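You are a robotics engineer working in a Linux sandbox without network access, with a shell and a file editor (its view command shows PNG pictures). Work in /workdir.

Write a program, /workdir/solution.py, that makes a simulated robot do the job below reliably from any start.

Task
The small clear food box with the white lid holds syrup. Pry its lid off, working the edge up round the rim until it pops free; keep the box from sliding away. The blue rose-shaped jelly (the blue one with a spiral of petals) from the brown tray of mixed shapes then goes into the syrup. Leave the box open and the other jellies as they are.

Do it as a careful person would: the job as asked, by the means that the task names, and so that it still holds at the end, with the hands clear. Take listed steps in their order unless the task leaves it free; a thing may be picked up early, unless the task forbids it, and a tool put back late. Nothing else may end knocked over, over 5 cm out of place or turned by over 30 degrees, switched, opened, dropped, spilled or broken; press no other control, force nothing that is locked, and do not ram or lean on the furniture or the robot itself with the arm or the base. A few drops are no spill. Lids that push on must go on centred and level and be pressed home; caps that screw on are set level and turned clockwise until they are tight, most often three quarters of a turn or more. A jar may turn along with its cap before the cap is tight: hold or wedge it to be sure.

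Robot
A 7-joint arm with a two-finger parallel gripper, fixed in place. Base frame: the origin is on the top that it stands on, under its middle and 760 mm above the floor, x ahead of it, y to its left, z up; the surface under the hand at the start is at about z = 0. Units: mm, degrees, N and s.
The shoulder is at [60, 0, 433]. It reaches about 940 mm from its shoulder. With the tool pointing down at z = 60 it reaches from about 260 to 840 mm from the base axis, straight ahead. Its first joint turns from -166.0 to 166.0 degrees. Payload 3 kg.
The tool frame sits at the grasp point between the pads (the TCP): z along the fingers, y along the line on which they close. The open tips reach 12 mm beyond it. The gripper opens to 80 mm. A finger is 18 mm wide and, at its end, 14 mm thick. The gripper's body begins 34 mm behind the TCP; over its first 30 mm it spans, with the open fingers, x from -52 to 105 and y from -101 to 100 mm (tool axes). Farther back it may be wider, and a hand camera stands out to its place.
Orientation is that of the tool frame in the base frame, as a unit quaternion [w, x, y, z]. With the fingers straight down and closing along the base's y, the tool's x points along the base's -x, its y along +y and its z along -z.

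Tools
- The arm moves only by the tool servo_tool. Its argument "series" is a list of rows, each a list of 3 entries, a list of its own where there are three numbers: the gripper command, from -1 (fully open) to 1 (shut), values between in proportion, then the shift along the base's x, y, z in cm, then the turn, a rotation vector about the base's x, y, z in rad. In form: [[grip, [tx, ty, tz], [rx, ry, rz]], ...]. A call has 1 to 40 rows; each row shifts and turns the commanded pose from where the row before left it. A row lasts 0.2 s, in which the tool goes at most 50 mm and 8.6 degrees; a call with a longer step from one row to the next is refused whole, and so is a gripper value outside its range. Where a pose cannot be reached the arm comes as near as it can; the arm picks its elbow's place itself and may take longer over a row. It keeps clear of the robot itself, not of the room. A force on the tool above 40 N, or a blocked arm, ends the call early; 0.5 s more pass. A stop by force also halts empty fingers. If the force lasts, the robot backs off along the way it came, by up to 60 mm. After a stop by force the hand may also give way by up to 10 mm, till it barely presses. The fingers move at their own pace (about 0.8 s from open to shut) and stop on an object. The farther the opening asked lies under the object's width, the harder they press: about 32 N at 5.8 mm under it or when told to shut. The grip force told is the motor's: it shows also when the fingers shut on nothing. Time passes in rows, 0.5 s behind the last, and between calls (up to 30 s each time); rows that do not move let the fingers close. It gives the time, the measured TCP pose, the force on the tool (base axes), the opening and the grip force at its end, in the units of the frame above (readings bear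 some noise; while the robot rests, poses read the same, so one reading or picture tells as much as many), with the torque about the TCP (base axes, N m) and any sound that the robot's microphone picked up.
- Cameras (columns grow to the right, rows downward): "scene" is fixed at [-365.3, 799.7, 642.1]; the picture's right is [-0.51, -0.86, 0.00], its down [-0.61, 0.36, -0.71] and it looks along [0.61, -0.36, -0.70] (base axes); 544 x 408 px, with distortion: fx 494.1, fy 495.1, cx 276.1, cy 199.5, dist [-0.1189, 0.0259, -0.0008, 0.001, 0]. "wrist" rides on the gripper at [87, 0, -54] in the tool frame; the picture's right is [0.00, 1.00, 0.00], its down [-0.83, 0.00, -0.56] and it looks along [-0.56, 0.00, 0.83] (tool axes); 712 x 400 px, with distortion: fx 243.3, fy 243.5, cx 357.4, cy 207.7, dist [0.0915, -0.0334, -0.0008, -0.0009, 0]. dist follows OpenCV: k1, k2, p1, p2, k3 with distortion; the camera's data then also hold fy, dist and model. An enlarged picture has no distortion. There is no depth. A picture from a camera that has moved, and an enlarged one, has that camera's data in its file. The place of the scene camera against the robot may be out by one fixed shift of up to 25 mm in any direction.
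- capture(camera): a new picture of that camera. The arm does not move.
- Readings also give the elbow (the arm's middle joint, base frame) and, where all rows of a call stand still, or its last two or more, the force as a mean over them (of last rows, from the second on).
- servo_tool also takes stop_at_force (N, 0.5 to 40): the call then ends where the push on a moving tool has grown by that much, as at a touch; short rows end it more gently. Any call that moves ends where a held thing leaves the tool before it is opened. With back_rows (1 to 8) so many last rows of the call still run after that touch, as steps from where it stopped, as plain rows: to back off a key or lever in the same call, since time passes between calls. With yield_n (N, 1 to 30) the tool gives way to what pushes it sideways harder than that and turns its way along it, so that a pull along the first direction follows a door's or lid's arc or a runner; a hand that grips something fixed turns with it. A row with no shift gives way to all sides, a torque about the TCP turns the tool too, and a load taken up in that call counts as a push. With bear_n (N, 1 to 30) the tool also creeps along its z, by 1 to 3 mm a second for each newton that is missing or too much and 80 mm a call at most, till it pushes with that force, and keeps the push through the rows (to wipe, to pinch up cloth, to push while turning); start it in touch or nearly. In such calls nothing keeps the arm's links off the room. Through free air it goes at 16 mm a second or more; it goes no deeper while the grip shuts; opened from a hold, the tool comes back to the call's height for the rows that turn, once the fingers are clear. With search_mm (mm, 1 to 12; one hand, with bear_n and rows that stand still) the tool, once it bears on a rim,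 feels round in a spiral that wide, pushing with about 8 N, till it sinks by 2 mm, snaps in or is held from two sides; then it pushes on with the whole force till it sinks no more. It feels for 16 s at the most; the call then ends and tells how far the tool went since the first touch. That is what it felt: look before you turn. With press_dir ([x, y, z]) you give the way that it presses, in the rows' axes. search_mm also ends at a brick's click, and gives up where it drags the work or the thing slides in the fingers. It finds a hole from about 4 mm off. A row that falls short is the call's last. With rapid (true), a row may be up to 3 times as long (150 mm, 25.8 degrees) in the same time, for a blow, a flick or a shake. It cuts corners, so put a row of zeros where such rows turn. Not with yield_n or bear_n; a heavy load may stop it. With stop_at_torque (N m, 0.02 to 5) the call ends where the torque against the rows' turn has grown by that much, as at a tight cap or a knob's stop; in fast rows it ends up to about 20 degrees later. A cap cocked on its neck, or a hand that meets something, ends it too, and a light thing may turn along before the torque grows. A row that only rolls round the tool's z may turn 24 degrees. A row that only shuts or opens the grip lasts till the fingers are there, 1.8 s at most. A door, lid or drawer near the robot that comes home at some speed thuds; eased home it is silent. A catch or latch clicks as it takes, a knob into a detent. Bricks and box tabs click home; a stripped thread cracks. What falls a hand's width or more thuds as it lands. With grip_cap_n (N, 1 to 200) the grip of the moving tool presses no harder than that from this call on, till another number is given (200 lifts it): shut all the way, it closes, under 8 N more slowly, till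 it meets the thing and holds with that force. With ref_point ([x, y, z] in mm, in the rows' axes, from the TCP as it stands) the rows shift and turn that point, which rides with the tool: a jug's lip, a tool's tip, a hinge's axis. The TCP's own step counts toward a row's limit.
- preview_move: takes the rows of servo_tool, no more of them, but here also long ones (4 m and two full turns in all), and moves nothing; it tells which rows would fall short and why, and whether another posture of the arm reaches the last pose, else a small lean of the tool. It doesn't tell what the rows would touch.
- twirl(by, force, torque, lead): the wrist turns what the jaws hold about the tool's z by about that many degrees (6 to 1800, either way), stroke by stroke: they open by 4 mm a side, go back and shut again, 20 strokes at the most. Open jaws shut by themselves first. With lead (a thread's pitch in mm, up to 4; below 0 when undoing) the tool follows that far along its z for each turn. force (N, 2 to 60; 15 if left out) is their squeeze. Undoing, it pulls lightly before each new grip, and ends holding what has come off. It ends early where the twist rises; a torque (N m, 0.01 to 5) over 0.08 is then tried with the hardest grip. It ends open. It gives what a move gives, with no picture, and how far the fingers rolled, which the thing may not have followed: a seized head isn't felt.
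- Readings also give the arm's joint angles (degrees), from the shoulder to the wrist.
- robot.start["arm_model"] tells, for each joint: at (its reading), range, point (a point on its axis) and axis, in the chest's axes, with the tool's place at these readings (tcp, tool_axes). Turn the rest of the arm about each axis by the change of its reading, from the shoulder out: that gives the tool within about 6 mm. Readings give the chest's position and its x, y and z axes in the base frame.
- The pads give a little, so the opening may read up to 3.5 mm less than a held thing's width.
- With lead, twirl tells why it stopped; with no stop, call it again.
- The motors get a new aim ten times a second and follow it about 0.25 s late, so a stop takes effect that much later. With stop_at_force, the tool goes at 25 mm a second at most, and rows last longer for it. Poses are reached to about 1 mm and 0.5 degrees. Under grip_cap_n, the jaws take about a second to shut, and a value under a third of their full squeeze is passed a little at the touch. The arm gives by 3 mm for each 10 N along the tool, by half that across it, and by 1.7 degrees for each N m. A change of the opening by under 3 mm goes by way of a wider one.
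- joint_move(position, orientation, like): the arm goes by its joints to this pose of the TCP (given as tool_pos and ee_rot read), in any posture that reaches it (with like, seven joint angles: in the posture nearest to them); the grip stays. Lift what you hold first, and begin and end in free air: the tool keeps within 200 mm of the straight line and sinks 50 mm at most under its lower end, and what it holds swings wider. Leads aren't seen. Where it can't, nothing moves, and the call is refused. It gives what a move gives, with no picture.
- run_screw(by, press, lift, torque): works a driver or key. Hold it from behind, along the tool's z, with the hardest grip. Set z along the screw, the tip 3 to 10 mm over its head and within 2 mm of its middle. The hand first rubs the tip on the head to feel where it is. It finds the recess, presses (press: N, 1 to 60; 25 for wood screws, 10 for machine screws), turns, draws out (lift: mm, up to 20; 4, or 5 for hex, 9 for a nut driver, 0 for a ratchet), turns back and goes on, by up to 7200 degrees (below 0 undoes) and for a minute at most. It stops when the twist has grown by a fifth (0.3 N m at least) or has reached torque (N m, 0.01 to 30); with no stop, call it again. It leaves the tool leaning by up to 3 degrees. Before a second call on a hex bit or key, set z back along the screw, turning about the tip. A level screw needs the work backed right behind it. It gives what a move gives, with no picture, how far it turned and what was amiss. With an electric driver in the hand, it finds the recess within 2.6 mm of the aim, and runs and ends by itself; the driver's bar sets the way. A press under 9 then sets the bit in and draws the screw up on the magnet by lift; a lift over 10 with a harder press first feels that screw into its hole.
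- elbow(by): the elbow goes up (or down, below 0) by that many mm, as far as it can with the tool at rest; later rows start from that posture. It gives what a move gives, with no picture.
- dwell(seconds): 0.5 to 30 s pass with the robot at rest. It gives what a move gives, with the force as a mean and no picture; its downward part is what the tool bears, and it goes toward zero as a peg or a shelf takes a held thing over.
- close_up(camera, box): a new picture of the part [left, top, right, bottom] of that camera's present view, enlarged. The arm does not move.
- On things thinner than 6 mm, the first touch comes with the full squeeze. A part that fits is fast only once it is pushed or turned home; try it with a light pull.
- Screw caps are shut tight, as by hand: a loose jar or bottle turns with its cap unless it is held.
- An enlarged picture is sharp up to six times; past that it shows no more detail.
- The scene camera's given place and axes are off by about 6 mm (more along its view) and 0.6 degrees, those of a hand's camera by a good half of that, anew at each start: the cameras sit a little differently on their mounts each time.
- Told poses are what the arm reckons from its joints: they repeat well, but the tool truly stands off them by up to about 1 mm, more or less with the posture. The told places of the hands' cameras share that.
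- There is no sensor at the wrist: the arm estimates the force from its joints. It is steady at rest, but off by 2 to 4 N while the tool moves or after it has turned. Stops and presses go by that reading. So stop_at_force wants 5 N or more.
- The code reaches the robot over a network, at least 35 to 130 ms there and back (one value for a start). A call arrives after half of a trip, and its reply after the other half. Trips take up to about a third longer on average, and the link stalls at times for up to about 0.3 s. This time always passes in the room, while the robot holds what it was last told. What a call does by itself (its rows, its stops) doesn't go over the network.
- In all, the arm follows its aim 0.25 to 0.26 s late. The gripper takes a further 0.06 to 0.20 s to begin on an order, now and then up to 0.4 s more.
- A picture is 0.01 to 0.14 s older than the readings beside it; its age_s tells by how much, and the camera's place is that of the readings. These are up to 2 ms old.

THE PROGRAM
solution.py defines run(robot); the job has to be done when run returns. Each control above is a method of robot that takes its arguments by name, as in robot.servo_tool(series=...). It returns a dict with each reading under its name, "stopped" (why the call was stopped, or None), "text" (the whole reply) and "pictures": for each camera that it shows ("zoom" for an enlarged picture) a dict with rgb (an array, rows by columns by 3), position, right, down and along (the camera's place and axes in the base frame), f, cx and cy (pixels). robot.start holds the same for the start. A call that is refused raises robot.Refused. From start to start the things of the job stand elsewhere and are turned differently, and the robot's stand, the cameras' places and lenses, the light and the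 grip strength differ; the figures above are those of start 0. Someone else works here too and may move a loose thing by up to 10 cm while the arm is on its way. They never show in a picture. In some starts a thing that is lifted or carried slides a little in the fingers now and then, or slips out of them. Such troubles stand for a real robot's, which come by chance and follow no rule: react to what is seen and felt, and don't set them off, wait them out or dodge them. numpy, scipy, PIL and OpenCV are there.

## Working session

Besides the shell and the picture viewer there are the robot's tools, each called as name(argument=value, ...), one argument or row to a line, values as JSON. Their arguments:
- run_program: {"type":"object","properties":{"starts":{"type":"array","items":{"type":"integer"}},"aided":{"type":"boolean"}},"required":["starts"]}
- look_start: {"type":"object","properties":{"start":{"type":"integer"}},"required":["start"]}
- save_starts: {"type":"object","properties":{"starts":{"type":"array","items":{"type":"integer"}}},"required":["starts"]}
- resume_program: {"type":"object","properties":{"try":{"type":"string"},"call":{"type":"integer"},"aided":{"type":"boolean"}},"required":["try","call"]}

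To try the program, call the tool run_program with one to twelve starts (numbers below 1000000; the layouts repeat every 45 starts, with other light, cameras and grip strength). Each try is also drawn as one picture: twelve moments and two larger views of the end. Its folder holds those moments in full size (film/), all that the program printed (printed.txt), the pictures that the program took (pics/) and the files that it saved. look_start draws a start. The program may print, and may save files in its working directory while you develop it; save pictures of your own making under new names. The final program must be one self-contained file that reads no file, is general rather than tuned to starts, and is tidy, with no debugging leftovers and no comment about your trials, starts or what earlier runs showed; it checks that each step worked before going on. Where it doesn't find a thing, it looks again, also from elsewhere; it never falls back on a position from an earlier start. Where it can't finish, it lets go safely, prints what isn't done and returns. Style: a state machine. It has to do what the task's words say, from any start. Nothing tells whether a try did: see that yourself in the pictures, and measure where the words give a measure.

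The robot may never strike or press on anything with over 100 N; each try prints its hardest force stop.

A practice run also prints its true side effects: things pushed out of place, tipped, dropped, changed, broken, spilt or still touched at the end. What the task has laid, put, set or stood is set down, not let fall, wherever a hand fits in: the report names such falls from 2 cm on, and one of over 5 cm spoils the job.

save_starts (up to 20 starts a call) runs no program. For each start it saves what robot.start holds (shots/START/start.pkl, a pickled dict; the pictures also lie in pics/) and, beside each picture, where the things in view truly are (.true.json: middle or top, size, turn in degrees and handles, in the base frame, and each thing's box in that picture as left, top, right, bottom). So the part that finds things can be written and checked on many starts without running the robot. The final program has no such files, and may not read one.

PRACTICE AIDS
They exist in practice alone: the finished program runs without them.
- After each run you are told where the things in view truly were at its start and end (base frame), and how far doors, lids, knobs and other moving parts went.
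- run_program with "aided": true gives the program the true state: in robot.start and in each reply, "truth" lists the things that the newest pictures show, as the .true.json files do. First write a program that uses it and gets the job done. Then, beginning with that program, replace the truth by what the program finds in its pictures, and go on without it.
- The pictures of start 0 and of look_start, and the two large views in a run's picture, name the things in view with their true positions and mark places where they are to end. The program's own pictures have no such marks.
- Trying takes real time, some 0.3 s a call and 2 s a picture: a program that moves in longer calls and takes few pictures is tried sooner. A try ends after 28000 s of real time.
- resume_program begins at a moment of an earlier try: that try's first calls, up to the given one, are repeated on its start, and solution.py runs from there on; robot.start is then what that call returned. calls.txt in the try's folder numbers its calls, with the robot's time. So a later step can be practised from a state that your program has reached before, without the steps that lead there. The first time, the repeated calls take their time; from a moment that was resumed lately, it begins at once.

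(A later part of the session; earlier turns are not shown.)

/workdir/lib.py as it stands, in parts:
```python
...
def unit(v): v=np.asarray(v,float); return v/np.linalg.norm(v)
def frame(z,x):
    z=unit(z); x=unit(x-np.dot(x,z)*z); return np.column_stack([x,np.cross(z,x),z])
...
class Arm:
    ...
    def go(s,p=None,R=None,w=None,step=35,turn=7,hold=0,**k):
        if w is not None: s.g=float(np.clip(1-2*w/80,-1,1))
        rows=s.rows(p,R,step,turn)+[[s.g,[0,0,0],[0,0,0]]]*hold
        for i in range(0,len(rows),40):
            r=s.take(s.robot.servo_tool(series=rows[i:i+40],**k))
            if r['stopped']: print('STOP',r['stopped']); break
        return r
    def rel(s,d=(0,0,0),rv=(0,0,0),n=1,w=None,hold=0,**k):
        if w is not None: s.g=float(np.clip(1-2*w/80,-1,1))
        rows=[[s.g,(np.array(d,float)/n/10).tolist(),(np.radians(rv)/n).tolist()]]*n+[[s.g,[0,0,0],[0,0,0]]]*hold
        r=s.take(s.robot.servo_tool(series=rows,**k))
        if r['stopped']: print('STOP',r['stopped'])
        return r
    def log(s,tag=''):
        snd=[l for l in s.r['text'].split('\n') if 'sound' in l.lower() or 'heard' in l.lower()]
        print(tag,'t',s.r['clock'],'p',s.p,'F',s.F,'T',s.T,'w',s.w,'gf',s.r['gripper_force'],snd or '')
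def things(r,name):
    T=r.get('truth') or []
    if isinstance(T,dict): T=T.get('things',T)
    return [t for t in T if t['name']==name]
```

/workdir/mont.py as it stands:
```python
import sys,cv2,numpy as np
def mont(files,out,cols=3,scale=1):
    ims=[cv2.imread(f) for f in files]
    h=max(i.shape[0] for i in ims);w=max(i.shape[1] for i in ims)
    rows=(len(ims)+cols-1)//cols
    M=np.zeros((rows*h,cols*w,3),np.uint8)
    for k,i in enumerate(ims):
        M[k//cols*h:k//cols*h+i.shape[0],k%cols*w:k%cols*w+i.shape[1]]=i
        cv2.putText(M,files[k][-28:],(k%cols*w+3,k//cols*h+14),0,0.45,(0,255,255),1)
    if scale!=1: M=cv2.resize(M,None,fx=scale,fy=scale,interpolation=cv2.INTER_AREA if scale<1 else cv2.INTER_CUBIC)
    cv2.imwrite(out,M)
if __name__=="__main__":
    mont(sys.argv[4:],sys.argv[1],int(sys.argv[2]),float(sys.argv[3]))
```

```bash
cd /workdir; cut -c1-400 runs/003_start0/printed.txt; cat runs/003_start0/calls.txt | cut -c1-200; ls runs/003_start0 runs/003_start0/*/; python3 mont.py v/a.png 3 0.8 runs/003_start0/pics/*.png
```

```text
<class 'list'> [{'name': 'food box', 'centre': [0.0, 654.0, 30.0], 'size': [162.0, 90.0, 61.0], 'yaw': -90.0, 'tilt': 0, 'foot_top_z': [0.0, 61.0]}, {'name': 'rose jelly', 'centre': [258.0, 667.0, 13.0], 'corners': [[277.0, 666.0, 4.0], [258.0, 688.0, 4.0], [236.0, 668.0, 4.0], [255.0, 647.0, 4.0]], 'top_z': 27.0}, {'name': 'dessert fork', 'centre': [140.0, 518.0, 7.0], 'size': [128.0, 16.0, 8.0],
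3.47 times; it has an f, cx and cy of its own
clock: 3.2
tool_pos: [-0.2, 594.3, 159.9]
ee_rot: [0.0, 0.708, -0.706, 0.0]
contact_force: [0.4, -7.8, -0.2]
ft_torque: [0.71, -0.3, -0.64]
gripper_width: 80.1
gripper_force: 0.1
joint angles: [77.5, 34.6, 17.8, 115.5, -18.9, 32.6, 18.3]
elbow: [87.9, 244.0, 648.0]
joints allow a turn about the tool's z of: [140.0, -250.0]
chest position: [0.1, -0.2, 432.9]
chest axes: [[1.0, 0.0, 0.0], [0.0, 1.0, 0.0], [0.0, 0.0, 1.0]]
dict_keys(['stopped', 'text', 'clock', 'tool_pos', 'ee_rot', 'contact_force', 'ft_torque', 'gripper_width', 'gripper_force', 'joint angles', 'elbow', "joints allow a turn about the tool's z of", 'chest position', 'chest axes', 'truth', 'pictures']) dict_keys([])
 t 5.7 p [ -0.2 524.4  22.8] F [ 2.4 -6.3  2.6] T [ 0.74 -0.06 -0.52] w 80.1 gf 0.1 
 t 7.8 p [ -0.2 524.4  22.8] F [ 2.1 -6.2  1.1] T [ 0.56  0.01 -0.58] w 0.0 gf 24.0 
 t 9.7 p [ -0.1 523.7 199.8] F [ 0.9 -5.1 -2.2] T [ 0.52 -0.03 -0.63] w 79.8 gf 0.0 
 t 12.9 p [258.8 639.4 120.6] F [ 0.1 -0.1  0.6] T [0.12 0.15 0.06] w 79.8 gf 0.0 
2.55 times; it has an f, cx and cy of its own
[{'name': 'food box', 'centre': [0.0, 654.0, 30.0], 'size': [162.0, 90.0, 61.0], 'yaw': -90.0, 'tilt': 0, 'foot_top_z': [0.0, 61.0]}, {'name': 'rose jelly', 'centre': [258.0, 667.0, 13.0], 'corners': [[277.0, 666.0, 4.0], [258.0, 688.0, 4.0], [236.0, 668.0, 4.0], [255.0, 647.0, 4.0]], 'top_z': 27.0}, {'name': 'rose jelly', 'centre': [256.0, 623.0, 13.0], 'corners': [[277.0, 623.0, 4.0], [258.0, 64
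1 0.1 s close_up
2 3.2 s servo_tool
3 3.3 s capture
4 4.5 s servo_tool
5 5.7 s servo_tool
6 5.7 s capture
7 5.8 s close_up
8 5.9 s capture
9 6.0 s close_up
10 7.8 s servo_tool
11 7.8 s capture
12 7.9 s close_up
13 9.7 s servo_tool
14 12.9 s servo_tool
15 12.9 s capture
16 13.0 s close_up
runs/003_start0:
calls.txt
film
film.png
pics
printed.txt
solution.py

runs/003_start0/film/:
00_0s.png
01_0s.png
02_6s.png
03_6s.png
04_6s.png
05_6s.png
06_6s.png
07_13s.png
08_13s.png
09_13s.png
10_13s.png
11_13s.png

runs/003_start0/pics/:
000_scene.json
000_scene.png
000_wrist.json
000_wrist.png
001_zoom.json
001_zoom.png
003_wrist.json
003_wrist.png
007_wrist.json
007_wrist.png
008_zoom.json
008_zoom.png
009_scene.json
009_scene.png
010_zoom.json
010_zoom.png
012_wrist.json
012_wrist.png
013_zoom.json
013_zoom.png
017_wrist.json
017_wrist.png
018_zoom.json
018_zoom.png
```

View /workdir/v/a.png

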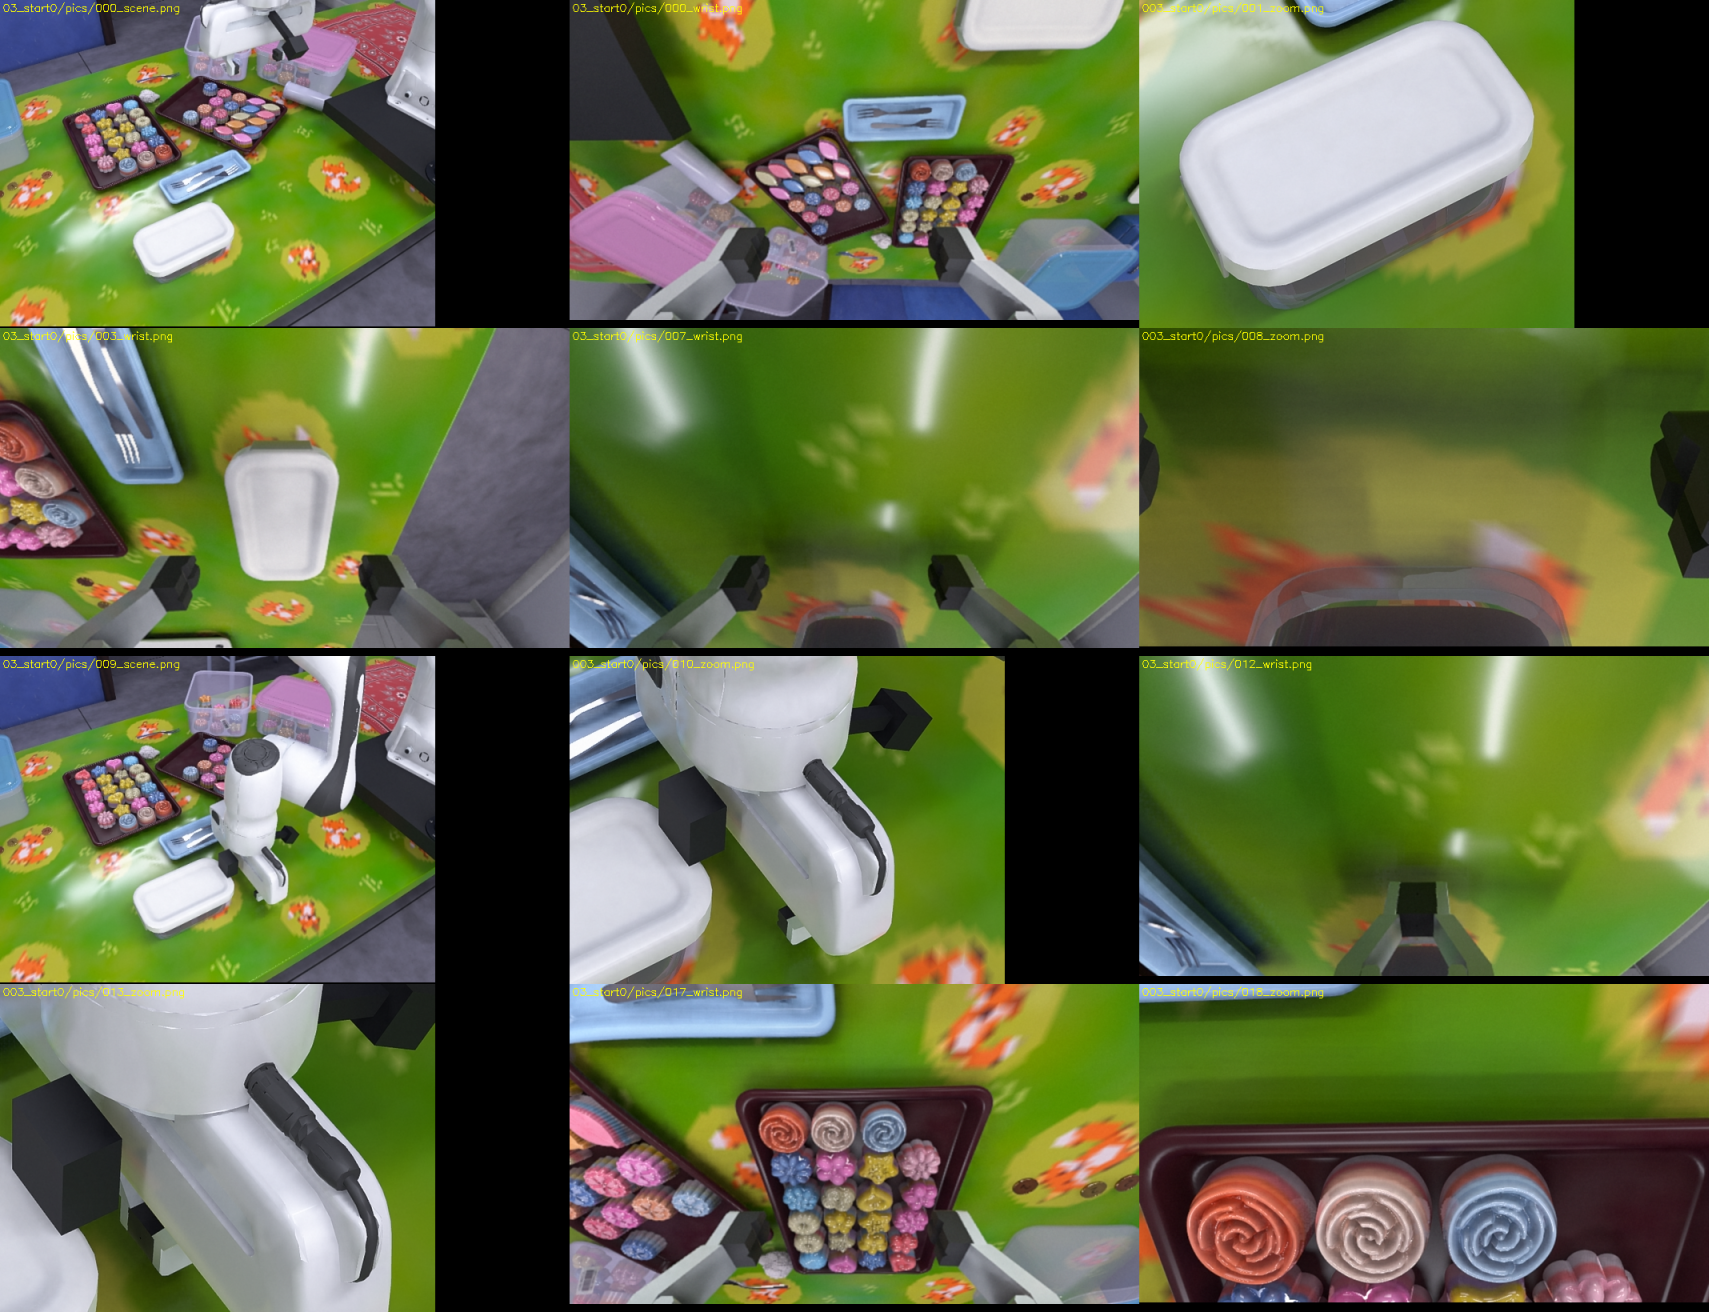

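```bash
cd /workdir; cat > e1.py <<'E'
def run(robot):
    a=Arm(robot)
    c=np.array([0,654,0.])
    def side(h,dist,z,el=34):
        h=unit(h); zt=h*np.cos(np.radians(el))-Z*np.sin(np.radians(el))
        R=frame(zt,-Z)
        a.go(c-h*dist+Z*200,R); a.log()
        a.go(c-h*dist+Z*z,R,step=20); a.log()
        r=robot.capture(camera='wrist'); print(r['pictures']['wrist']['position'])
        robot.close_up(camera='wrist',box=[237,140,477,320])
        robot.close_up(camera='wrist',box=[407,150,607,280])
        robot.capture(camera='scene')
        a.go(c-h*dist+Z*200,R); a.log()
    side([0,1,0],105,92)
    side([1,1,0],100,92)
    side([1,0,0],60,92)
E
cat lib.py e1.py > solution.py
```

```text
(no output)
```

run_program(
  starts=[0],
  aided=true,
)

```text
start 0: the program ran to its end; ended at 12 s after 21 calls; force stops 0; side effects: none; picture: runs/004_start0/film.png
truly, at the start (base frame, mm): food box middle [0.0, 654.0, 30.0], turned -90.0 degrees; rose jelly middle [258.0, 667.0, 13.0]; dessert fork middle [140.0, 518.0, 7.0], turned -88.0 degrees; fork tray middle [151.0, 530.0, 8.0], turned -89.0 degrees; leaf jelly middle [208.0, 400.0, 13.0]; dessert fork middle [163.0, 542.0, 7.0], turned 92.0 degrees; leaf jelly middle [222.0, 364.0, 13.0]; leaf jelly middle [253.0, 423.0, 13.0]; leaf jelly middle [258.0, 386.0, 13.0]; lid middle [0.0, 654.0, 59.0], turned -90.0 degrees; leaf jelly middle [242.0, 334.0, 13.0]; blossom jelly middle [300.0, 439.0, 11.0]; leaf jelly middle [279.0, 358.0, 13.0]; rose jelly middle [257.0, 582.0, 13.0]; leaf jelly middle [255.0, 300.0, 13.0]; blossom jelly middle [315.0, 397.0, 11.0]
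truly, at the end (base frame, mm): food box middle [0.0, 654.0, 30.0], turned -90.0 degrees; rose jelly middle [258.0, 667.0, 13.0]; lid middle [0.0, 654.0, 59.0], turned -90.0 degrees; dessert fork middle [140.0, 518.0, 7.0], turned -88.0 degrees; fork tray middle [151.0, 530.0, 8.0], turned -89.0 degrees; dessert fork middle [163.0, 542.0, 7.0], turned 92.0 degrees; leaf jelly middle [208.0, 400.0, 13.0]; rose jelly middle [257.0, 582.0, 13.0]; rose jelly middle [256.0, 623.0, 13.0]; leaf jelly middle [253.0, 423.0, 13.0]; leaf jelly middle [222.0, 364.0, 13.0]; leaf jelly middle [258.0, 386.0, 13.0]; daisy jelly middle [300.0, 579.0, 12.0]; flower jelly middle [300.0, 622.0, 12.0]; blossom jelly middle [300.0, 439.0, 11.0]; star jelly middle [300.0, 665.0, 13.0]
 t 4.7 p [ 27.8 523.3 224. ] F [-0.6 -4.9 -0.7] T [ 0.18 -0.3  -0.5 ] w 80.1 gf 0.1 
 t 5.4 p [ 27.2 523.4 222.5] F [-1.  -4.2  0.1] T [ 0.19 -0.38 -0.64] w 80.1 gf 0.0 
[-14.1 431.2 203.9]
 t 6.5 p [ 26.2 524.1 222.4] F [-1.1 -4.5 -0.1] T [ 0.29 -0.39 -0.57] w 80.1 gf 0.0 
 t 7.3 p [ 19.2 528.6 221.2] F [-1.4 -4.6 -0.7] T [ 0.25 -0.28 -0.58] w 80.1 gf 0.0 
 t 8.7 p [  9.  534.9 206.8] F [ 0.4 -3.9 -0.4] T [ 0.13 -0.3  -0.35] w 80.1 gf 0.1 
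[-36.5 445.9 183.8]
 t 9.8 p [  9.2 534.8 206.7] F [ 0.3 -3.9 -0.6] T [ 0.09 -0.24 -0.38] w 80.1 gf 0.1 
 t 10.5 p [  9.1 534.8 206.8] F [ 0.3 -3.9 -0.6] T [ 0.12 -0.25 -0.35] w 80.1 gf 0.1 
 t 11.3 p [  9.1 534.8 206.8] F [ 0.3 -3.7 -0.6] T [ 0.11 -0.32 -0.4 ] w 80.1 gf 0.0 
[-36.5 445.8 183.8]
 t 12.4 p [  9.1 534.8 206.8] F [ 0.3 -3.9 -0.5] T [ 0.17 -0.31 -0.36] w 80.1 gf 0.0
```

```bash
cd /workdir; d=$(ls -d runs/* | tail -1); cat $d/printed.txt; python3 mont.py v/a.png 3 0.8 $(ls $d/pics/*.png | tail -n +3)
```

```text
 t 4.7 p [ 27.8 523.3 224. ] F [-0.6 -4.9 -0.7] T [ 0.18 -0.3  -0.5 ] w 80.1 gf 0.1 
 t 5.4 p [ 27.2 523.4 222.5] F [-1.  -4.2  0.1] T [ 0.19 -0.38 -0.64] w 80.1 gf 0.0 
[-14.1 431.2 203.9]
 t 6.5 p [ 26.2 524.1 222.4] F [-1.1 -4.5 -0.1] T [ 0.29 -0.39 -0.57] w 80.1 gf 0.0 
 t 7.3 p [ 19.2 528.6 221.2] F [-1.4 -4.6 -0.7] T [ 0.25 -0.28 -0.58] w 80.1 gf 0.0 
 t 8.7 p [  9.  534.9 206.8] F [ 0.4 -3.9 -0.4] T [ 0.13 -0.3  -0.35] w 80.1 gf 0.1 
[-36.5 445.9 183.8]
 t 9.8 p [  9.2 534.8 206.7] F [ 0.3 -3.9 -0.6] T [ 0.09 -0.24 -0.38] w 80.1 gf 0.1 
 t 10.5 p [  9.1 534.8 206.8] F [ 0.3 -3.9 -0.6] T [ 0.12 -0.25 -0.35] w 80.1 gf 0.1 
 t 11.3 p [  9.1 534.8 206.8] F [ 0.3 -3.7 -0.6] T [ 0.11 -0.32 -0.4 ] w 80.1 gf 0.0 
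[-36.5 445.8 183.8]
 t 12.4 p [  9.1 534.8 206.8] F [ 0.3 -3.9 -0.5] T [ 0.17 -0.31 -0.36] w 80.1 gf 0.0 
```

View /workdir/v/a.png

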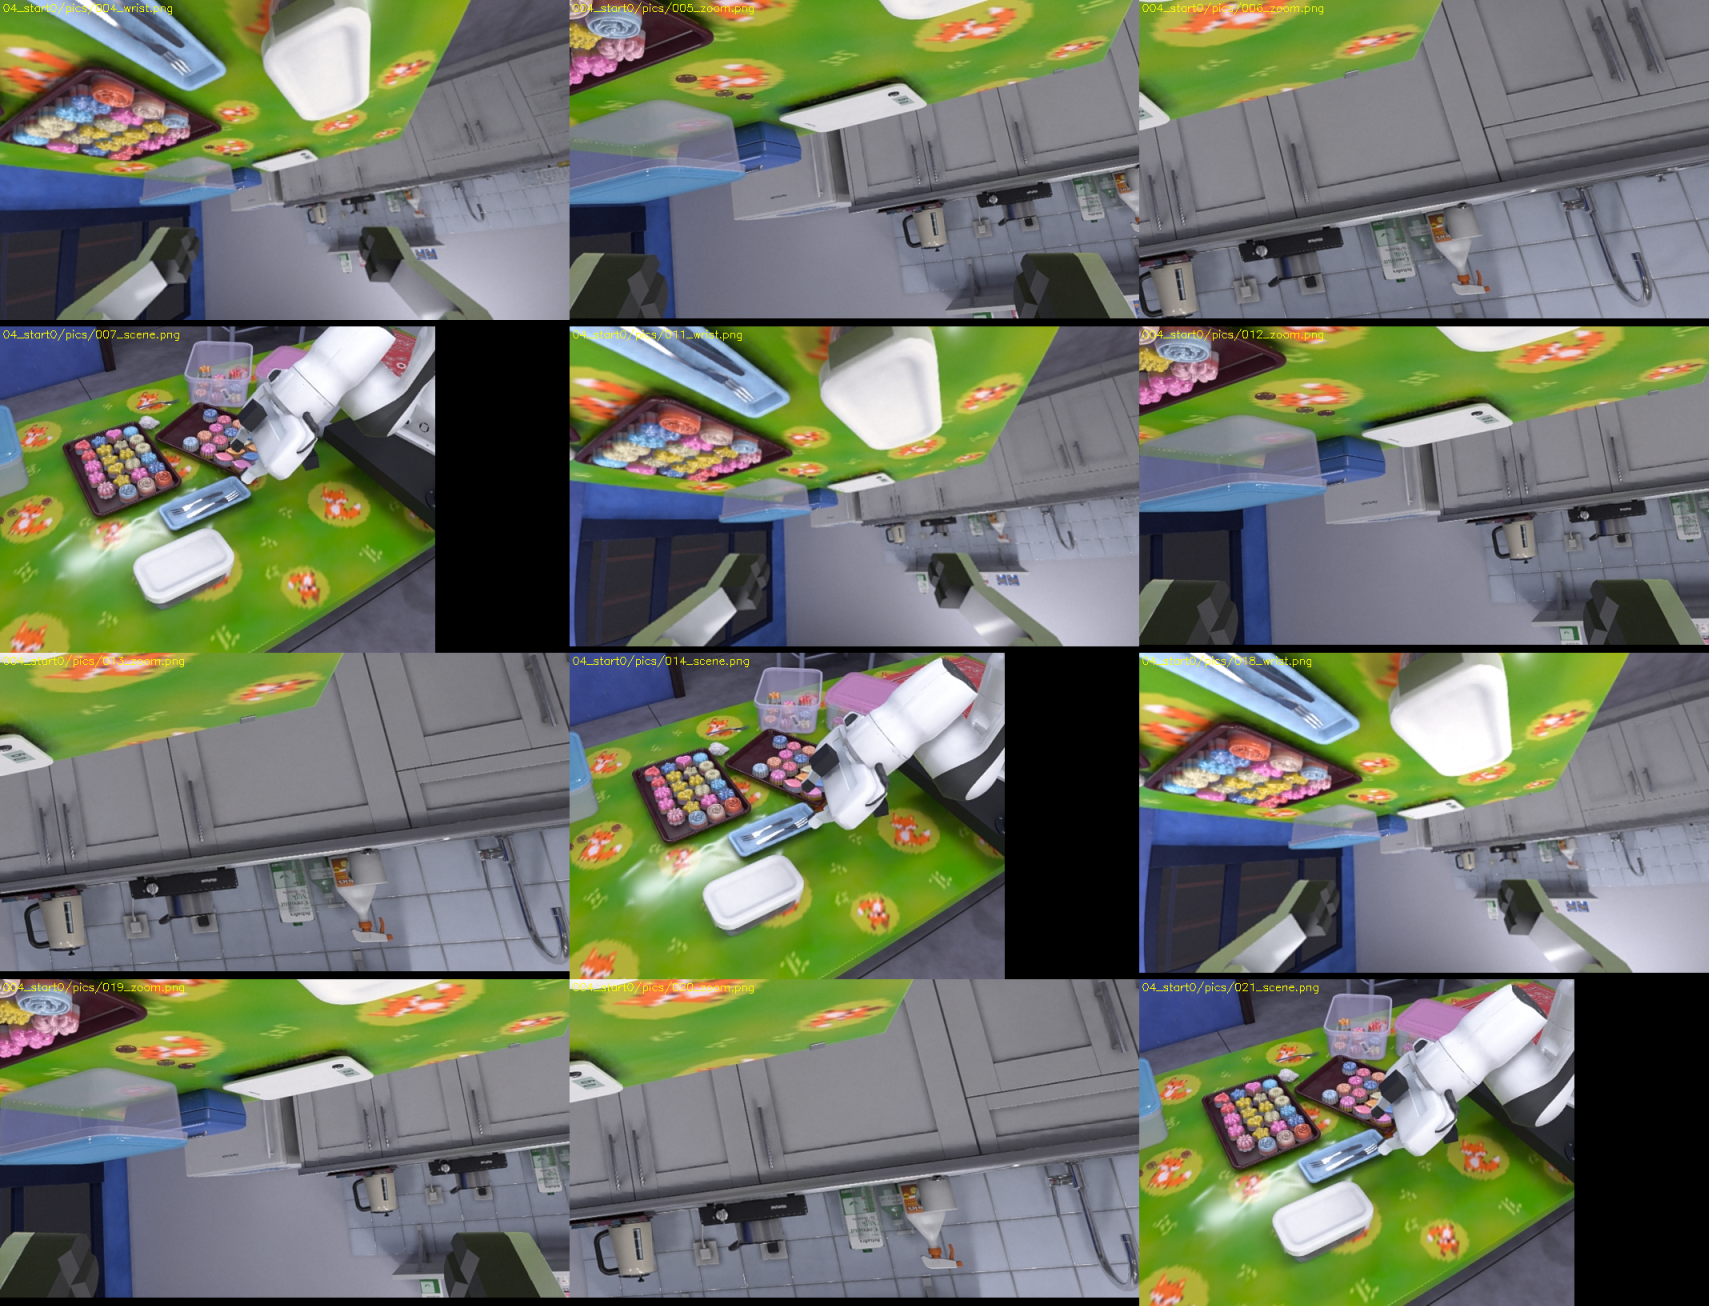

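```bash
cd /workdir; cat >> lib.py <<'E'
KEYS=('clock','tool_pos','ee_rot','contact_force','ft_torque','gripper_','joint angles','elbow','joints allow','chest')
def extra(r): return [l for l in r['text'].split('\n') if not l.startswith(KEYS)]
def _log(s,tag=''):
    print(tag,'t',s.r['clock'],'p',s.p,'F',s.F,'T',s.T,'w',s.w,'gf',s.r['gripper_force'],'q',np.round(s.r['joint angles']).astype(int),extra(s.r) or '')
Arm.log=_log
E
cat > e1.py <<'E'
def run(robot):
    a=Arm(robot)
    b=things(robot.start,'food box')[0]
    c=np.array(b['centre']); c[2]=0
    def side(h,dist,z,el=34):
        h=unit(h); zt=h*np.cos(np.radians(el))-Z*np.sin(np.radians(el))
        R=frame(zt,-Z)
        a.go(c-h*dist+Z*200,R); a.log()
        a.go(c-h*dist+Z*z,R,step=20); a.log()
        r=robot.capture(camera='wrist'); print(r['pictures']['wrist']['position'])
        robot.close_up(camera='wrist',box=[237,100,477,280])
        robot.close_up(camera='wrist',box=[407,110,607,240])
        a.go(c-h*dist+Z*200,R); a.log()
    a.go(c+[0,-100,250],frame(-Z,np.array([0,-1.,0])))
    side([0,1,0],105,92,38)
    side([0.6,1,0],100,92,38)
    side([1,0.5,0],60,92,38)
E
cat lib.py e1.py > solution.py
```

```text
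(no output)
```

run_program(
  starts=[13],
  aided=true,
)

```text
start 13: the program ran to its end; ended at 21 s after 19 calls; force stops 0; side effects: none; picture: runs/005_start13/film.png
truly, at the start (base frame, mm): food box middle [50.0, 851.0, 30.0], turned -90.0 degrees; rose jelly middle [308.0, 667.0, 13.0]; leaf jelly middle [303.0, 423.0, 13.0]; leaf jelly middle [308.0, 386.0, 13.0]; blossom jelly middle [350.0, 439.0, 11.0]; blossom jelly middle [365.0, 397.0, 11.0]; leaf jelly middle [329.0, 358.0, 13.0]; leaf jelly middle [258.0, 400.0, 13.0]; leaf jelly middle [272.0, 364.0, 13.0]; leaf jelly middle [292.0, 334.0, 13.0]; blossom jelly middle [379.0, 355.0, 11.0]; blossom jelly middle [402.0, 422.0, 11.0]; blossom jelly middle [397.0, 465.0, 11.0]; leaf jelly middle [343.0, 320.0, 13.0]; leaf tray middle [385.0, 382.0, 9.0], turned -63.0 degrees; blossom jelly middle [415.0, 380.0, 11.0]
truly, at the end (base frame, mm): food box middle [50.0, 851.0, 30.0], turned -90.0 degrees; rose jelly middle [308.0, 667.0, 13.0]; lid middle [50.0, 851.0, 59.0], turned -90.0 degrees; kitchen scale tare button middle [199.0, 1065.0, 19.0], slid to -0.0 (shut 0.0, open 2.0); dessert fork middle [213.0, 542.0, 7.0], turned 92.0 degrees; fork tray middle [201.0, 530.0, 8.0], turned -89.0 degrees; dessert fork middle [190.0, 518.0, 7.0], turned -88.0 degrees; daisy jelly middle [345.0, 705.0, 12.0]; rose jelly middle [306.0, 623.0, 13.0]; star jelly middle [350.0, 665.0, 13.0]; rose jelly middle [307.0, 582.0, 13.0]; coin middle [390.0, 835.0, 1.0], turned -10.0 degrees; flower jelly middle [350.0, 622.0, 12.0]
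truly, parts that move: kitchen scale tare button slides from 0 (shut) to 2 (open) mm: -0 at the start, -0 to -0 on the way, -0 at the end
 t 5.4 p [ 49.9 746.2 200.3] F [ 1.3 -0.5  3.4] T [-0.43  0.02  0.19] w 80.1 gf 0.0 q [106  53 -23 104 -21 -29  34] 
 t 7.4 p [ 50.8 746.3  92. ] F [0.8 0.5 3.5] T [-0.58 -0.04  0.18] w 80.1 gf 0.0 q [101  67 -14  94  -7 -32  19] 
[ 49.4 651.6  56.5]
 t 9.3 p [ 49.5 745.4 199. ] F [2.  0.2 2.1] T [-0.4   0.    0.22] w 80.1 gf 0.0 q [ 99  51 -12 105 -11 -28  18] 
 t 11.3 p [ -0.8 765.6 201.5] F [ 1.8 -0.6  2.1] T [-0.39  0.14  0.16] w 80.1 gf 0.0 q [141  69 -52  97  19   0  50] 
 t 13.3 p [ -2.5 765.   91.2] F [-0.6 -1.   3.4] T [-0.47  0.15  0.02] w 80.1 gf 0.1 q [139  85 -51  87  22  -2  57] 
[-51.8 683.5  55. ]
 t 15.1 p [ -0.9 765.  199.9] F [0.9 1.1 1.3] T [-0.41  0.17  0.07] w 80.1 gf 0.0 q [141  69 -52  97  19   0  50] 
 t 17.6 p [ -3.7 824.8 200.3] F [ 0.3 -1.5  3.9] T [-0.22  0.15  0.2 ] w 80.1 gf 0.0 q [128  83 -56  52   4  52  88] 
 t 19.4 p [ -3.2 822.8 107.4] F [ 0.4 -2.   2. ] T [-0.15  0.14  0.22] w 80.1 gf 0.0 q [116  97 -54  27   2  58  94] ['out of reach, approached as far as the arm can: row 6 (row 6: the arm is stretched; short by 16.0 mm and 0.0 degrees)']
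[-90.1 780.8  72.8]
 t 21.0 p [ -4.2 823.8 199.6] F [ 1.1 -2.5  1.6] T [-0.09  0.09  0.19] w 80.1 gf 0.0 q [125  79 -48  52  -7  51  92]
```

```bash
cd /workdir; d=$(ls -d runs/* | tail -1); python3 mont.py v/a.png 3 0.8 $(ls $d/pics/*.png | tail -n +3)
```

```text
(no output)
```

View /workdir/v/a.png

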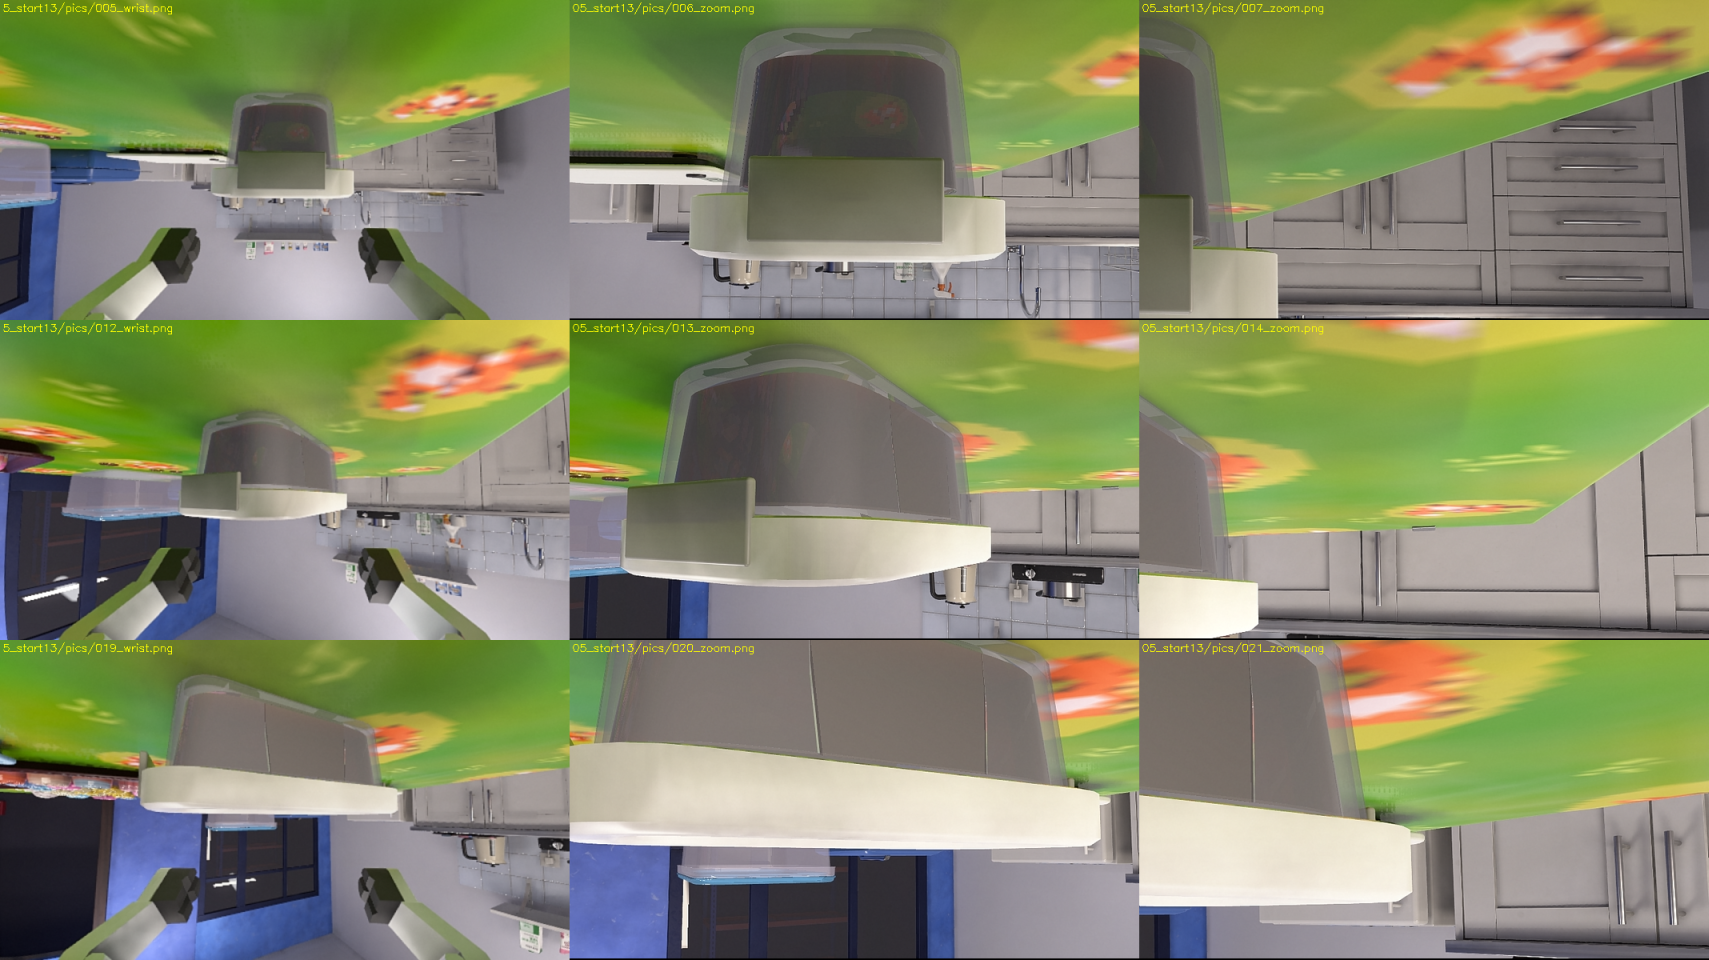

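```bash
cd /workdir; cat >> lib.py <<'E'
def st(a,tag=''):
    o=[]
    for n in('food box','lid'):
        for t in things(a.r,n): o.append(f"{n[-3:]} {t['centre']} yaw {t.get('yaw')} tilt {t.get('tilt')} z {t.get('foot_top_z')}")
    print(tag,'p',a.p,'F',a.F,'T',a.T,'w',a.w,'gf',a.r['gripper_force'],'|',' | '.join(o).replace('.0',''),extra(a.r) or '')
E
cat > e1.py <<'E'
def run(robot):
    a=Arm(robot)
    b=things(robot.start,'food box')[0]
    c=np.array(b['centre']); c[2]=0
    R=frame(-Z,np.array([-1.,0,0]))
    a.go(c+[0,0,100],R,w=0,hold=2); st(a)
    for d in([0,0],[0,-60],[0,-78],[0,-94],[0,-97],[0,-100],[0,-103]):
        a.go(c+[d[0],d[1],76],R,hold=2)
        a.go(c+[d[0],d[1],76+8],R,hold=2)
        a.go(c+[d[0],d[1],66],R,step=1,stop_at_force=5); st(a,str(d))
        a.go(c+[d[0],d[1],90],R)
    
E
sed -i 's/        a.go(c+\[d\[0\],d\[1\],76\],R,hold=2)/        a.go(c+[d[0],d[1],90],R)/' e1.py
cat lib.py e1.py > solution.py
```

```text
(no output)
```

run_program(
  starts=[0],
  aided=true,
)

```text
start 0: the program ran to its end; ended at 42 s after 29 calls; force stops 0; side effects: none; picture: runs/006_start0/film.png
truly, at the start (base frame, mm): food box middle [0.0, 654.0, 30.0], turned -90.0 degrees; rose jelly middle [258.0, 667.0, 13.0]; dessert fork middle [140.0, 518.0, 7.0], turned -88.0 degrees; fork tray middle [151.0, 530.0, 8.0], turned -89.0 degrees; leaf jelly middle [208.0, 400.0, 13.0]; dessert fork middle [163.0, 542.0, 7.0], turned 92.0 degrees; leaf jelly middle [222.0, 364.0, 13.0]; leaf jelly middle [253.0, 423.0, 13.0]; leaf jelly middle [258.0, 386.0, 13.0]; lid middle [0.0, 654.0, 59.0], turned -90.0 degrees; leaf jelly middle [242.0, 334.0, 13.0]; blossom jelly middle [300.0, 439.0, 11.0]; leaf jelly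 middle [279.0, 358.0, 13.0]; rose jelly middle [257.0, 582.0, 13.0]; leaf jelly middle [255.0, 300.0, 13.0]; blossom jelly middle [315.0, 397.0, 11.0]
truly, at the end (base frame, mm): food box middle [0.0, 654.0, 30.0], turned -90.0 degrees; rose jelly middle [258.0, 667.0, 13.0]; lid middle [0.0, 654.0, 59.0], turned -90.0 degrees; dessert fork middle [140.0, 518.0, 7.0], turned -88.0 degrees; fork tray middle [151.0, 530.0, 8.0], turned -89.0 degrees; dessert fork middle [163.0, 542.0, 7.0], turned 92.0 degrees; leaf jelly middle [208.0, 400.0, 13.0]; rose jelly middle [257.0, 582.0, 13.0]; rose jelly middle [256.0, 623.0, 13.0]; leaf jelly middle [253.0, 423.0, 13.0]; leaf jelly middle [222.0, 364.0, 13.0]; daisy jelly middle [300.0, 579.0, 12.0]; leaf jelly middle [258.0, 386.0, 13.0]; flower jelly middle [300.0, 622.0, 12.0]; blossom jelly middle [300.0, 439.0, 11.0]; star jelly middle [300.0, 665.0, 13.0]
90 tilt 0 z [0, 61] | lid [0, 654, 59] yaw -90 tilt 0 z [51, 68] ["stopped in row 10: the force on the tool changed by as much as was asked; the commanded pose now lies on the row's line, as far along as the tool got"]
STOP stopped in row 11: the force on the tool changed by as much as was asked; the commanded pose now lies on the row's line, as far along as the tool got
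[0, -60] p [  0.1 594.7  75.9] F [ 0.7 -0.1  1.8] T [-0.04 -0.07 -0.03] w 0.0 gf 25.5 | box [0, 654, 30] yaw -90 tilt 0 z [0, 61] | lid [0, 654, 59] yaw -90 tilt 0 z [51, 68] ["stopped in row 11: the force on the tool changed by as much as was asked; the commanded pose now lies on the row's line, as far along as the tool got"]
STOP stopped in row 7: the force on the tool changed by as much as was asked; the commanded pose now lies on the row's line, as far along as the tool got
[0, -78] p [  0.  575.4  80.2] F [ 0.4 -1.2  1. ] T [-0.06  0.2  -0.12] w 0.0 gf 25.1 | box [0, 654, 30] yaw -90 tilt 0 z [0, 61] | lid [0, 654, 59] yaw -90 tilt 0 z [51, 68] ["stopped in row 7: the force on the tool changed by as much as was asked; the commanded pose now lies on the row's line, as far along as the tool got"]
STOP stopped in row 6: the force on the tool changed by as much as was asked; the commanded pose now lies on the row's line, as far along as the tool got
[0, -94] p [  0.2 559.8  79.9] F [ 0.3 -0.7  0.4] T [0.13 0.24 0.06] w 0.0 gf 25.3 | box [0, 654, 30] yaw -90 tilt 0 z [0, 61] | lid [0, 654, 59] yaw -90 tilt 0 z [51, 68] ["stopped in row 6: the force on the tool changed by as much as was asked; the commanded pose now lies on the row's line, as far along as the tool got"]
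STOP stopped in row 7: the force on the tool changed by as much as was asked; the commanded pose now lies on the row's line, as far along as the tool got
[0, -97] p [  0.5 557.1  79.7] F [-1.  -0.7  0.2] T [ 0.08 -0.22  0.04] w 0.0 gf 25.0 | box [0, 654, 30] yaw -90 tilt 0 z [0, 61] | lid [0, 654, 59] yaw -90 tilt 0 z [51, 68] ["stopped in row 7: the force on the tool changed by as much as was asked; the commanded pose now lies on the row's line, as far along as the tool got"]
[0, -100] p [  0.5 554.4  65.3] F [ 0.1 -0.4 -0.2] T [ 0.07 -0.17  0.08] w 0.0 gf 25.2 | box [0, 654, 30] yaw -90 tilt 0 z [0, 61] | lid [0, 654, 59] yaw -90 tilt 0 z [51, 68] 
[0, -103] p [ -0.2 551.4  65.4] F [-0.5 -0.4  2.3] T [-0.02 -0.05  0.1 ] w 0.0 gf 25.0 | box [0, 654, 30] yaw -90 tilt 0 z [0, 61] | lid [0, 654, 59] yaw -90 tilt 0 z [51, 68]
```

```bash
cd /workdir; cat >> lib.py <<'E'
import builtins
def print(*x):
    with open('log.txt','a') as f: builtins.print(*x,file=f)
def extra(r): return [l[:90] for l in r['text'].split('\n') if not l.startswith(KEYS)]
def proj(pic,P):
    d=np.asarray(P,float)-pic['position']; z=d@pic['along']
    return np.array([pic['cx']+pic['f']*(d@pic['right'])/z, pic['cy']+pic['f']*(d@pic['down'])/z])
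def snap(a,P,half=70):
    u=proj(a.robot.start['pictures']['scene'],P)
    return a.robot.close_up(camera='scene',box=[int(max(0,u[0]-half)),int(max(0,u[1]-half*.75)),int(min(543,u[0]+half)),int(min(407,u[1]+half*.75))])
E
cat > show.sh <<'E'
d=$(ls -d runs/* | tail -1); echo $d; cat $d/log.txt; f=$(ls $d/pics/*.png | tail -n +3); [ -n "$f" ] && python3 mont.py v/a.png ${1:-3} ${2:-0.8} $f; true
E
cat > e1.py <<'E'
def run(robot):
    a=Arm(robot)
    b=things(robot.start,'food box')[0]
    c=np.array(b['centre']); c[2]=0
    R=frame(-Z,np.array([-1.,0,0]))
    e=c+[0,79,0]
    a.go(e+Z*110,R,w=30,hold=2); st(a)
    a.go(e+Z*85,R,hold=2); st(a)
    a.go(e+Z*76.5,R,step=3,hold=2); st(a)
    a.rel(w=0,hold=3); st(a)
    snap(a,c+Z*50,90)
    for i in range(12):
        a.rel([0,0,2],hold=2); st(a)
        if i%4==3: snap(a,c+Z*50,90)
    a.rel([0,0,-24],n=8); st(a)
    a.rel(w=30,hold=3); st(a)
    a.rel([0,0,50],n=3); st(a)
E
cat lib.py e1.py > solution.py
```

```text
(no output)
```

run_program(
  starts=[0],
  aided=true,
)

```text
start 0: the program ran to its end; ended at 27 s after 23 calls; force stops 0; side effects: none; picture: runs/007_start0/film.png
truly, at the start (base frame, mm): food box middle [0.0, 654.0, 30.0], turned -90.0 degrees; rose jelly middle [258.0, 667.0, 13.0]; dessert fork middle [140.0, 518.0, 7.0], turned -88.0 degrees; fork tray middle [151.0, 530.0, 8.0], turned -89.0 degrees; leaf jelly middle [208.0, 400.0, 13.0]; dessert fork middle [163.0, 542.0, 7.0], turned 92.0 degrees; leaf jelly middle [222.0, 364.0, 13.0]; leaf jelly middle [253.0, 423.0, 13.0]; leaf jelly middle [258.0, 386.0, 13.0]; lid middle [0.0, 654.0, 59.0], turned -90.0 degrees; leaf jelly middle [242.0, 334.0, 13.0]; blossom jelly middle [300.0, 439.0, 11.0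]; leaf jelly middle [279.0, 358.0, 13.0]; rose jelly middle [257.0, 582.0, 13.0]; leaf jelly middle [255.0, 300.0, 13.0]; blossom jelly middle [315.0, 397.0, 11.0]
truly, at the end (base frame, mm): food box middle [0.0, 655.0, 30.0], turned -90.0 degrees; rose jelly middle [258.0, 667.0, 13.0]; lid middle [0.0, 654.0, 61.0], turned -90.0 degrees; dessert fork middle [163.0, 542.0, 7.0], turned 92.0 degrees; fork tray middle [151.0, 530.0, 8.0], turned -89.0 degrees; dessert fork middle [140.0, 518.0, 7.0], turned -88.0 degrees; rose jelly middle [256.0, 623.0, 13.0]; daisy jelly middle [295.0, 705.0, 12.0]; star jelly middle [300.0, 665.0, 13.0]; flower jelly middle [300.0, 622.0, 12.0]; flower jelly middle [341.0, 713.0, 12.0]; heart jelly middle [342.0, 663.0, 12.0]; swirl jelly middle [342.0, 623.0, 14.0]; coin middle [340.0, 835.0, 1.0], turned -10.0 degrees; kitchen scale tare button middle [149.0, 1065.0, 19.0], slid to -0.0 (shut 0.0, open 2.0); dahlia jelly middle [342.0, 581.0, 13.0]
truly, parts that move: kitchen scale tare button slides from 0 (shut) to 2 (open) mm: -0 at the start, -0 to -0 on the way, -0 at the end
```

```bash
cd /workdir; bash show.sh 2
```

```text
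runs/007_start0
 p [  0.2 732.1 110.6] F [-0.1  0.2 -0.4] T [-0.04  0.09  0.04] w 29.7 gf 0.1 | box [0, 654, 30] yaw -90 tilt 0 z [0, 61] | lid [0, 654, 59] yaw -90 tilt 0 z [51, 68] ['mean force: [0.27, 0.77, -0.12]']
 p [ -0.1 733.8  85.1] F [ 0.1  0.  -0.2] T [-0.04  0.15  0.08] w 29.7 gf 0.1 | box [0, 654, 30] yaw -90 tilt 0 z [0, 61] | lid [0, 654, 59] yaw -90 tilt 0 z [51, 68] ['mean force: [0.27, -0.01, -0.32]']
 p [  0.1 733.1  76.5] F [-0.1  1.   1.4] T [-0.05  0.05  0.02] w 29.7 gf 0.0 | box [0, 654, 30] yaw -90 tilt 0 z [0, 61] | lid [0, 654, 59] yaw -90 tilt 0 z [51, 68] ['mean force: [-0.3, 1.07, 1.41]']
 p [  0.4 732.8  76.3] F [ 0.3 -0.6  1.2] T [ 0.03  0.02 -0.04] w 10.8 gf 31.8 | box [0, 654, 30] yaw -90 tilt 0 z [0, 61] | lid [0, 654, 59] yaw -90 tilt 0 z [51, 68] ['mean force: [0.05, 0.21, 1.21]']
 p [  0.3 732.6  76.8] F [-0.2  0.  -2.7] T [0.11 0.09 0.02] w 10.8 gf 32.2 | box [0, 654, 31] yaw -90 tilt 0 z [0, 61] | lid [0, 654, 60] yaw -90 tilt 0 z [51, 68] ['mean force: [-0.22, 0.19, -2.4]']
 p [  0.2 733.   78.9] F [-0.3  0.  -5.2] T [ 0.2   0.08 -0.09] w 10.8 gf 32.1 | box [0, 655, 32] yaw -90 tilt 1 z [0, 63] | lid [0, 654, 61] yaw -90 tilt 1 z [51, 71] ['mean force: [-0.31, 0.04, -4.88]']
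 p [  0.1 732.7  80.6] F [-0.3  0.4 -4.9] T [ 0.21 -0.02 -0.06] w 10.8 gf 32.1 | box [0, 655, 32] yaw -90 tilt 2 z [0, 65] | lid [0, 654, 61] yaw -90 tilt 2 z [50, 72] ['mean force: [-0.32, 0.17, -5.11]']
 p [ -0.  732.9  82.3] F [ 0.2 -0.1 -5.3] T [ 0.39  0.12 -0.04] w 10.8 gf 32.1 | box [0, 656, 33] yaw -90 tilt 2 z [0, 67] | lid [0, 654, 62] yaw -90 tilt 2 z [50, 74] ['mean force: [0.15, 0.01, -5.38]']
 p [ -0.  732.9  85. ] F [ 0.3  0.2 -4.3] T [ 0.21  0.13 -0.04] w 10.8 gf 32.3 | box [0, 656, 34] yaw -90 tilt 3 z [-1, 69] | lid [0, 655, 63] yaw -90 tilt 3 z [50, 77] ['mean force: [0.29, 0.18, -4.85]']
 p [  0.3 732.8  86.6] F [-0.2  0.1 -4.8] T [0.23 0.02 0.01] w 10.8 gf 32.0 | box [0, 657, 35] yaw -90 tilt 4 z [-1, 71] | lid [0, 655, 64] yaw -90 tilt 4 z [50, 78] ['mean force: [-0.05, -0.13, -5.07]']
 p [ -0.1 733.7  90.3] F [ 0.7  0.  -1.1] T [ 0.19  0.22 -0.01] w 10.8 gf 32.4 | box [0, 657, 30] yaw -89 tilt 0 z [0, 61] | lid [0, 656, 68] yaw -90 tilt 4 z [54, 82] ['mean force: [0.88, 0.46, -1.3]', 'heard: pop']
 p [ -0.1 733.7  92.1] F [ 1.1  0.  -1.1] T [ 0.03  0.23 -0.07] w 10.8 gf 32.0 | box [0, 657, 30] yaw -89 tilt 0 z [0, 61] | lid [0, 655, 70] yaw -90 tilt 4 z [56, 84] ['mean force: [1.03, 0.12, -1.05]']
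 p [ -0.1 733.8  93.9] F [ 1.  -0.1 -1.7] T [ 0.09  0.33 -0.03] w 10.8 gf 32.5 | box [0, 657, 30] yaw -89 tilt 0 z [0, 61] | lid [0, 655, 72] yaw -90 tilt 4 z [58, 86] ['mean force: [0.99, -0.08, -1.71]']
 p [  0.3 733.6  96. ] F [ 0.7  0.1 -1.8] T [ 0.08  0.32 -0.1 ] w 10.8 gf 32.0 | box [0, 657, 30] yaw -89 tilt 0 z [0, 61] | lid [0, 655, 74] yaw -90 tilt 4 z [60, 88] ['mean force: [0.78, 0.0, -1.76]']
 p [ -0.  733.7  97.9] F [ 0.3  0.2 -1.5] T [-0.03  0.14 -0.05] w 10.8 gf 31.9 | box [0, 657, 30] yaw -89 tilt 0 z [0, 61] | lid [0, 655, 76] yaw -90 tilt 4 z [62, 90] ['mean force: [0.32, 0.21, -1.64]']
 p [ -0.  733.5  99.9] F [ 0.7 -0.1 -1.1] T [0.25 0.27 0.08] w 10.8 gf 31.7 | box [0, 657, 30] yaw -89 tilt 0 z [0, 61] | lid [0, 655, 78] yaw -90 tilt 4 z [64, 92] ['mean force: [0.58, -0.07, -1.18]']
 p [ -0.2 733.3  77.3] F [0.4 2.2 3.5] T [-0.01  0.36 -0.06] w 10.8 gf 32.1 | box [0, 655, 30] yaw -90 tilt 0 z [0, 61] | lid [0, 655, 61] yaw -90 tilt 1 z [52, 70] 
 p [ -0.  733.5  76.9] F [2.3 1.3 2.4] T [ 0.05  0.33 -0.07] w 29.7 gf 0.0 | box [0, 655, 30] yaw -90 tilt 0 z [0, 61] | lid [0, 654, 61] yaw -90 tilt 0 z [52, 69] ['mean force: [1.64, 1.63, 2.63]']
 p [ -0.  733.1 126. ] F [-0.1  0.2 -1.4] T [0.15 0.09 0.11] w 29.7 gf 0.2 | box [0, 655, 30] yaw -90 tilt 0 z [0, 61] | lid [0, 654, 61] yaw -90 tilt 0 z [52, 69] ['heard: snap']
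```

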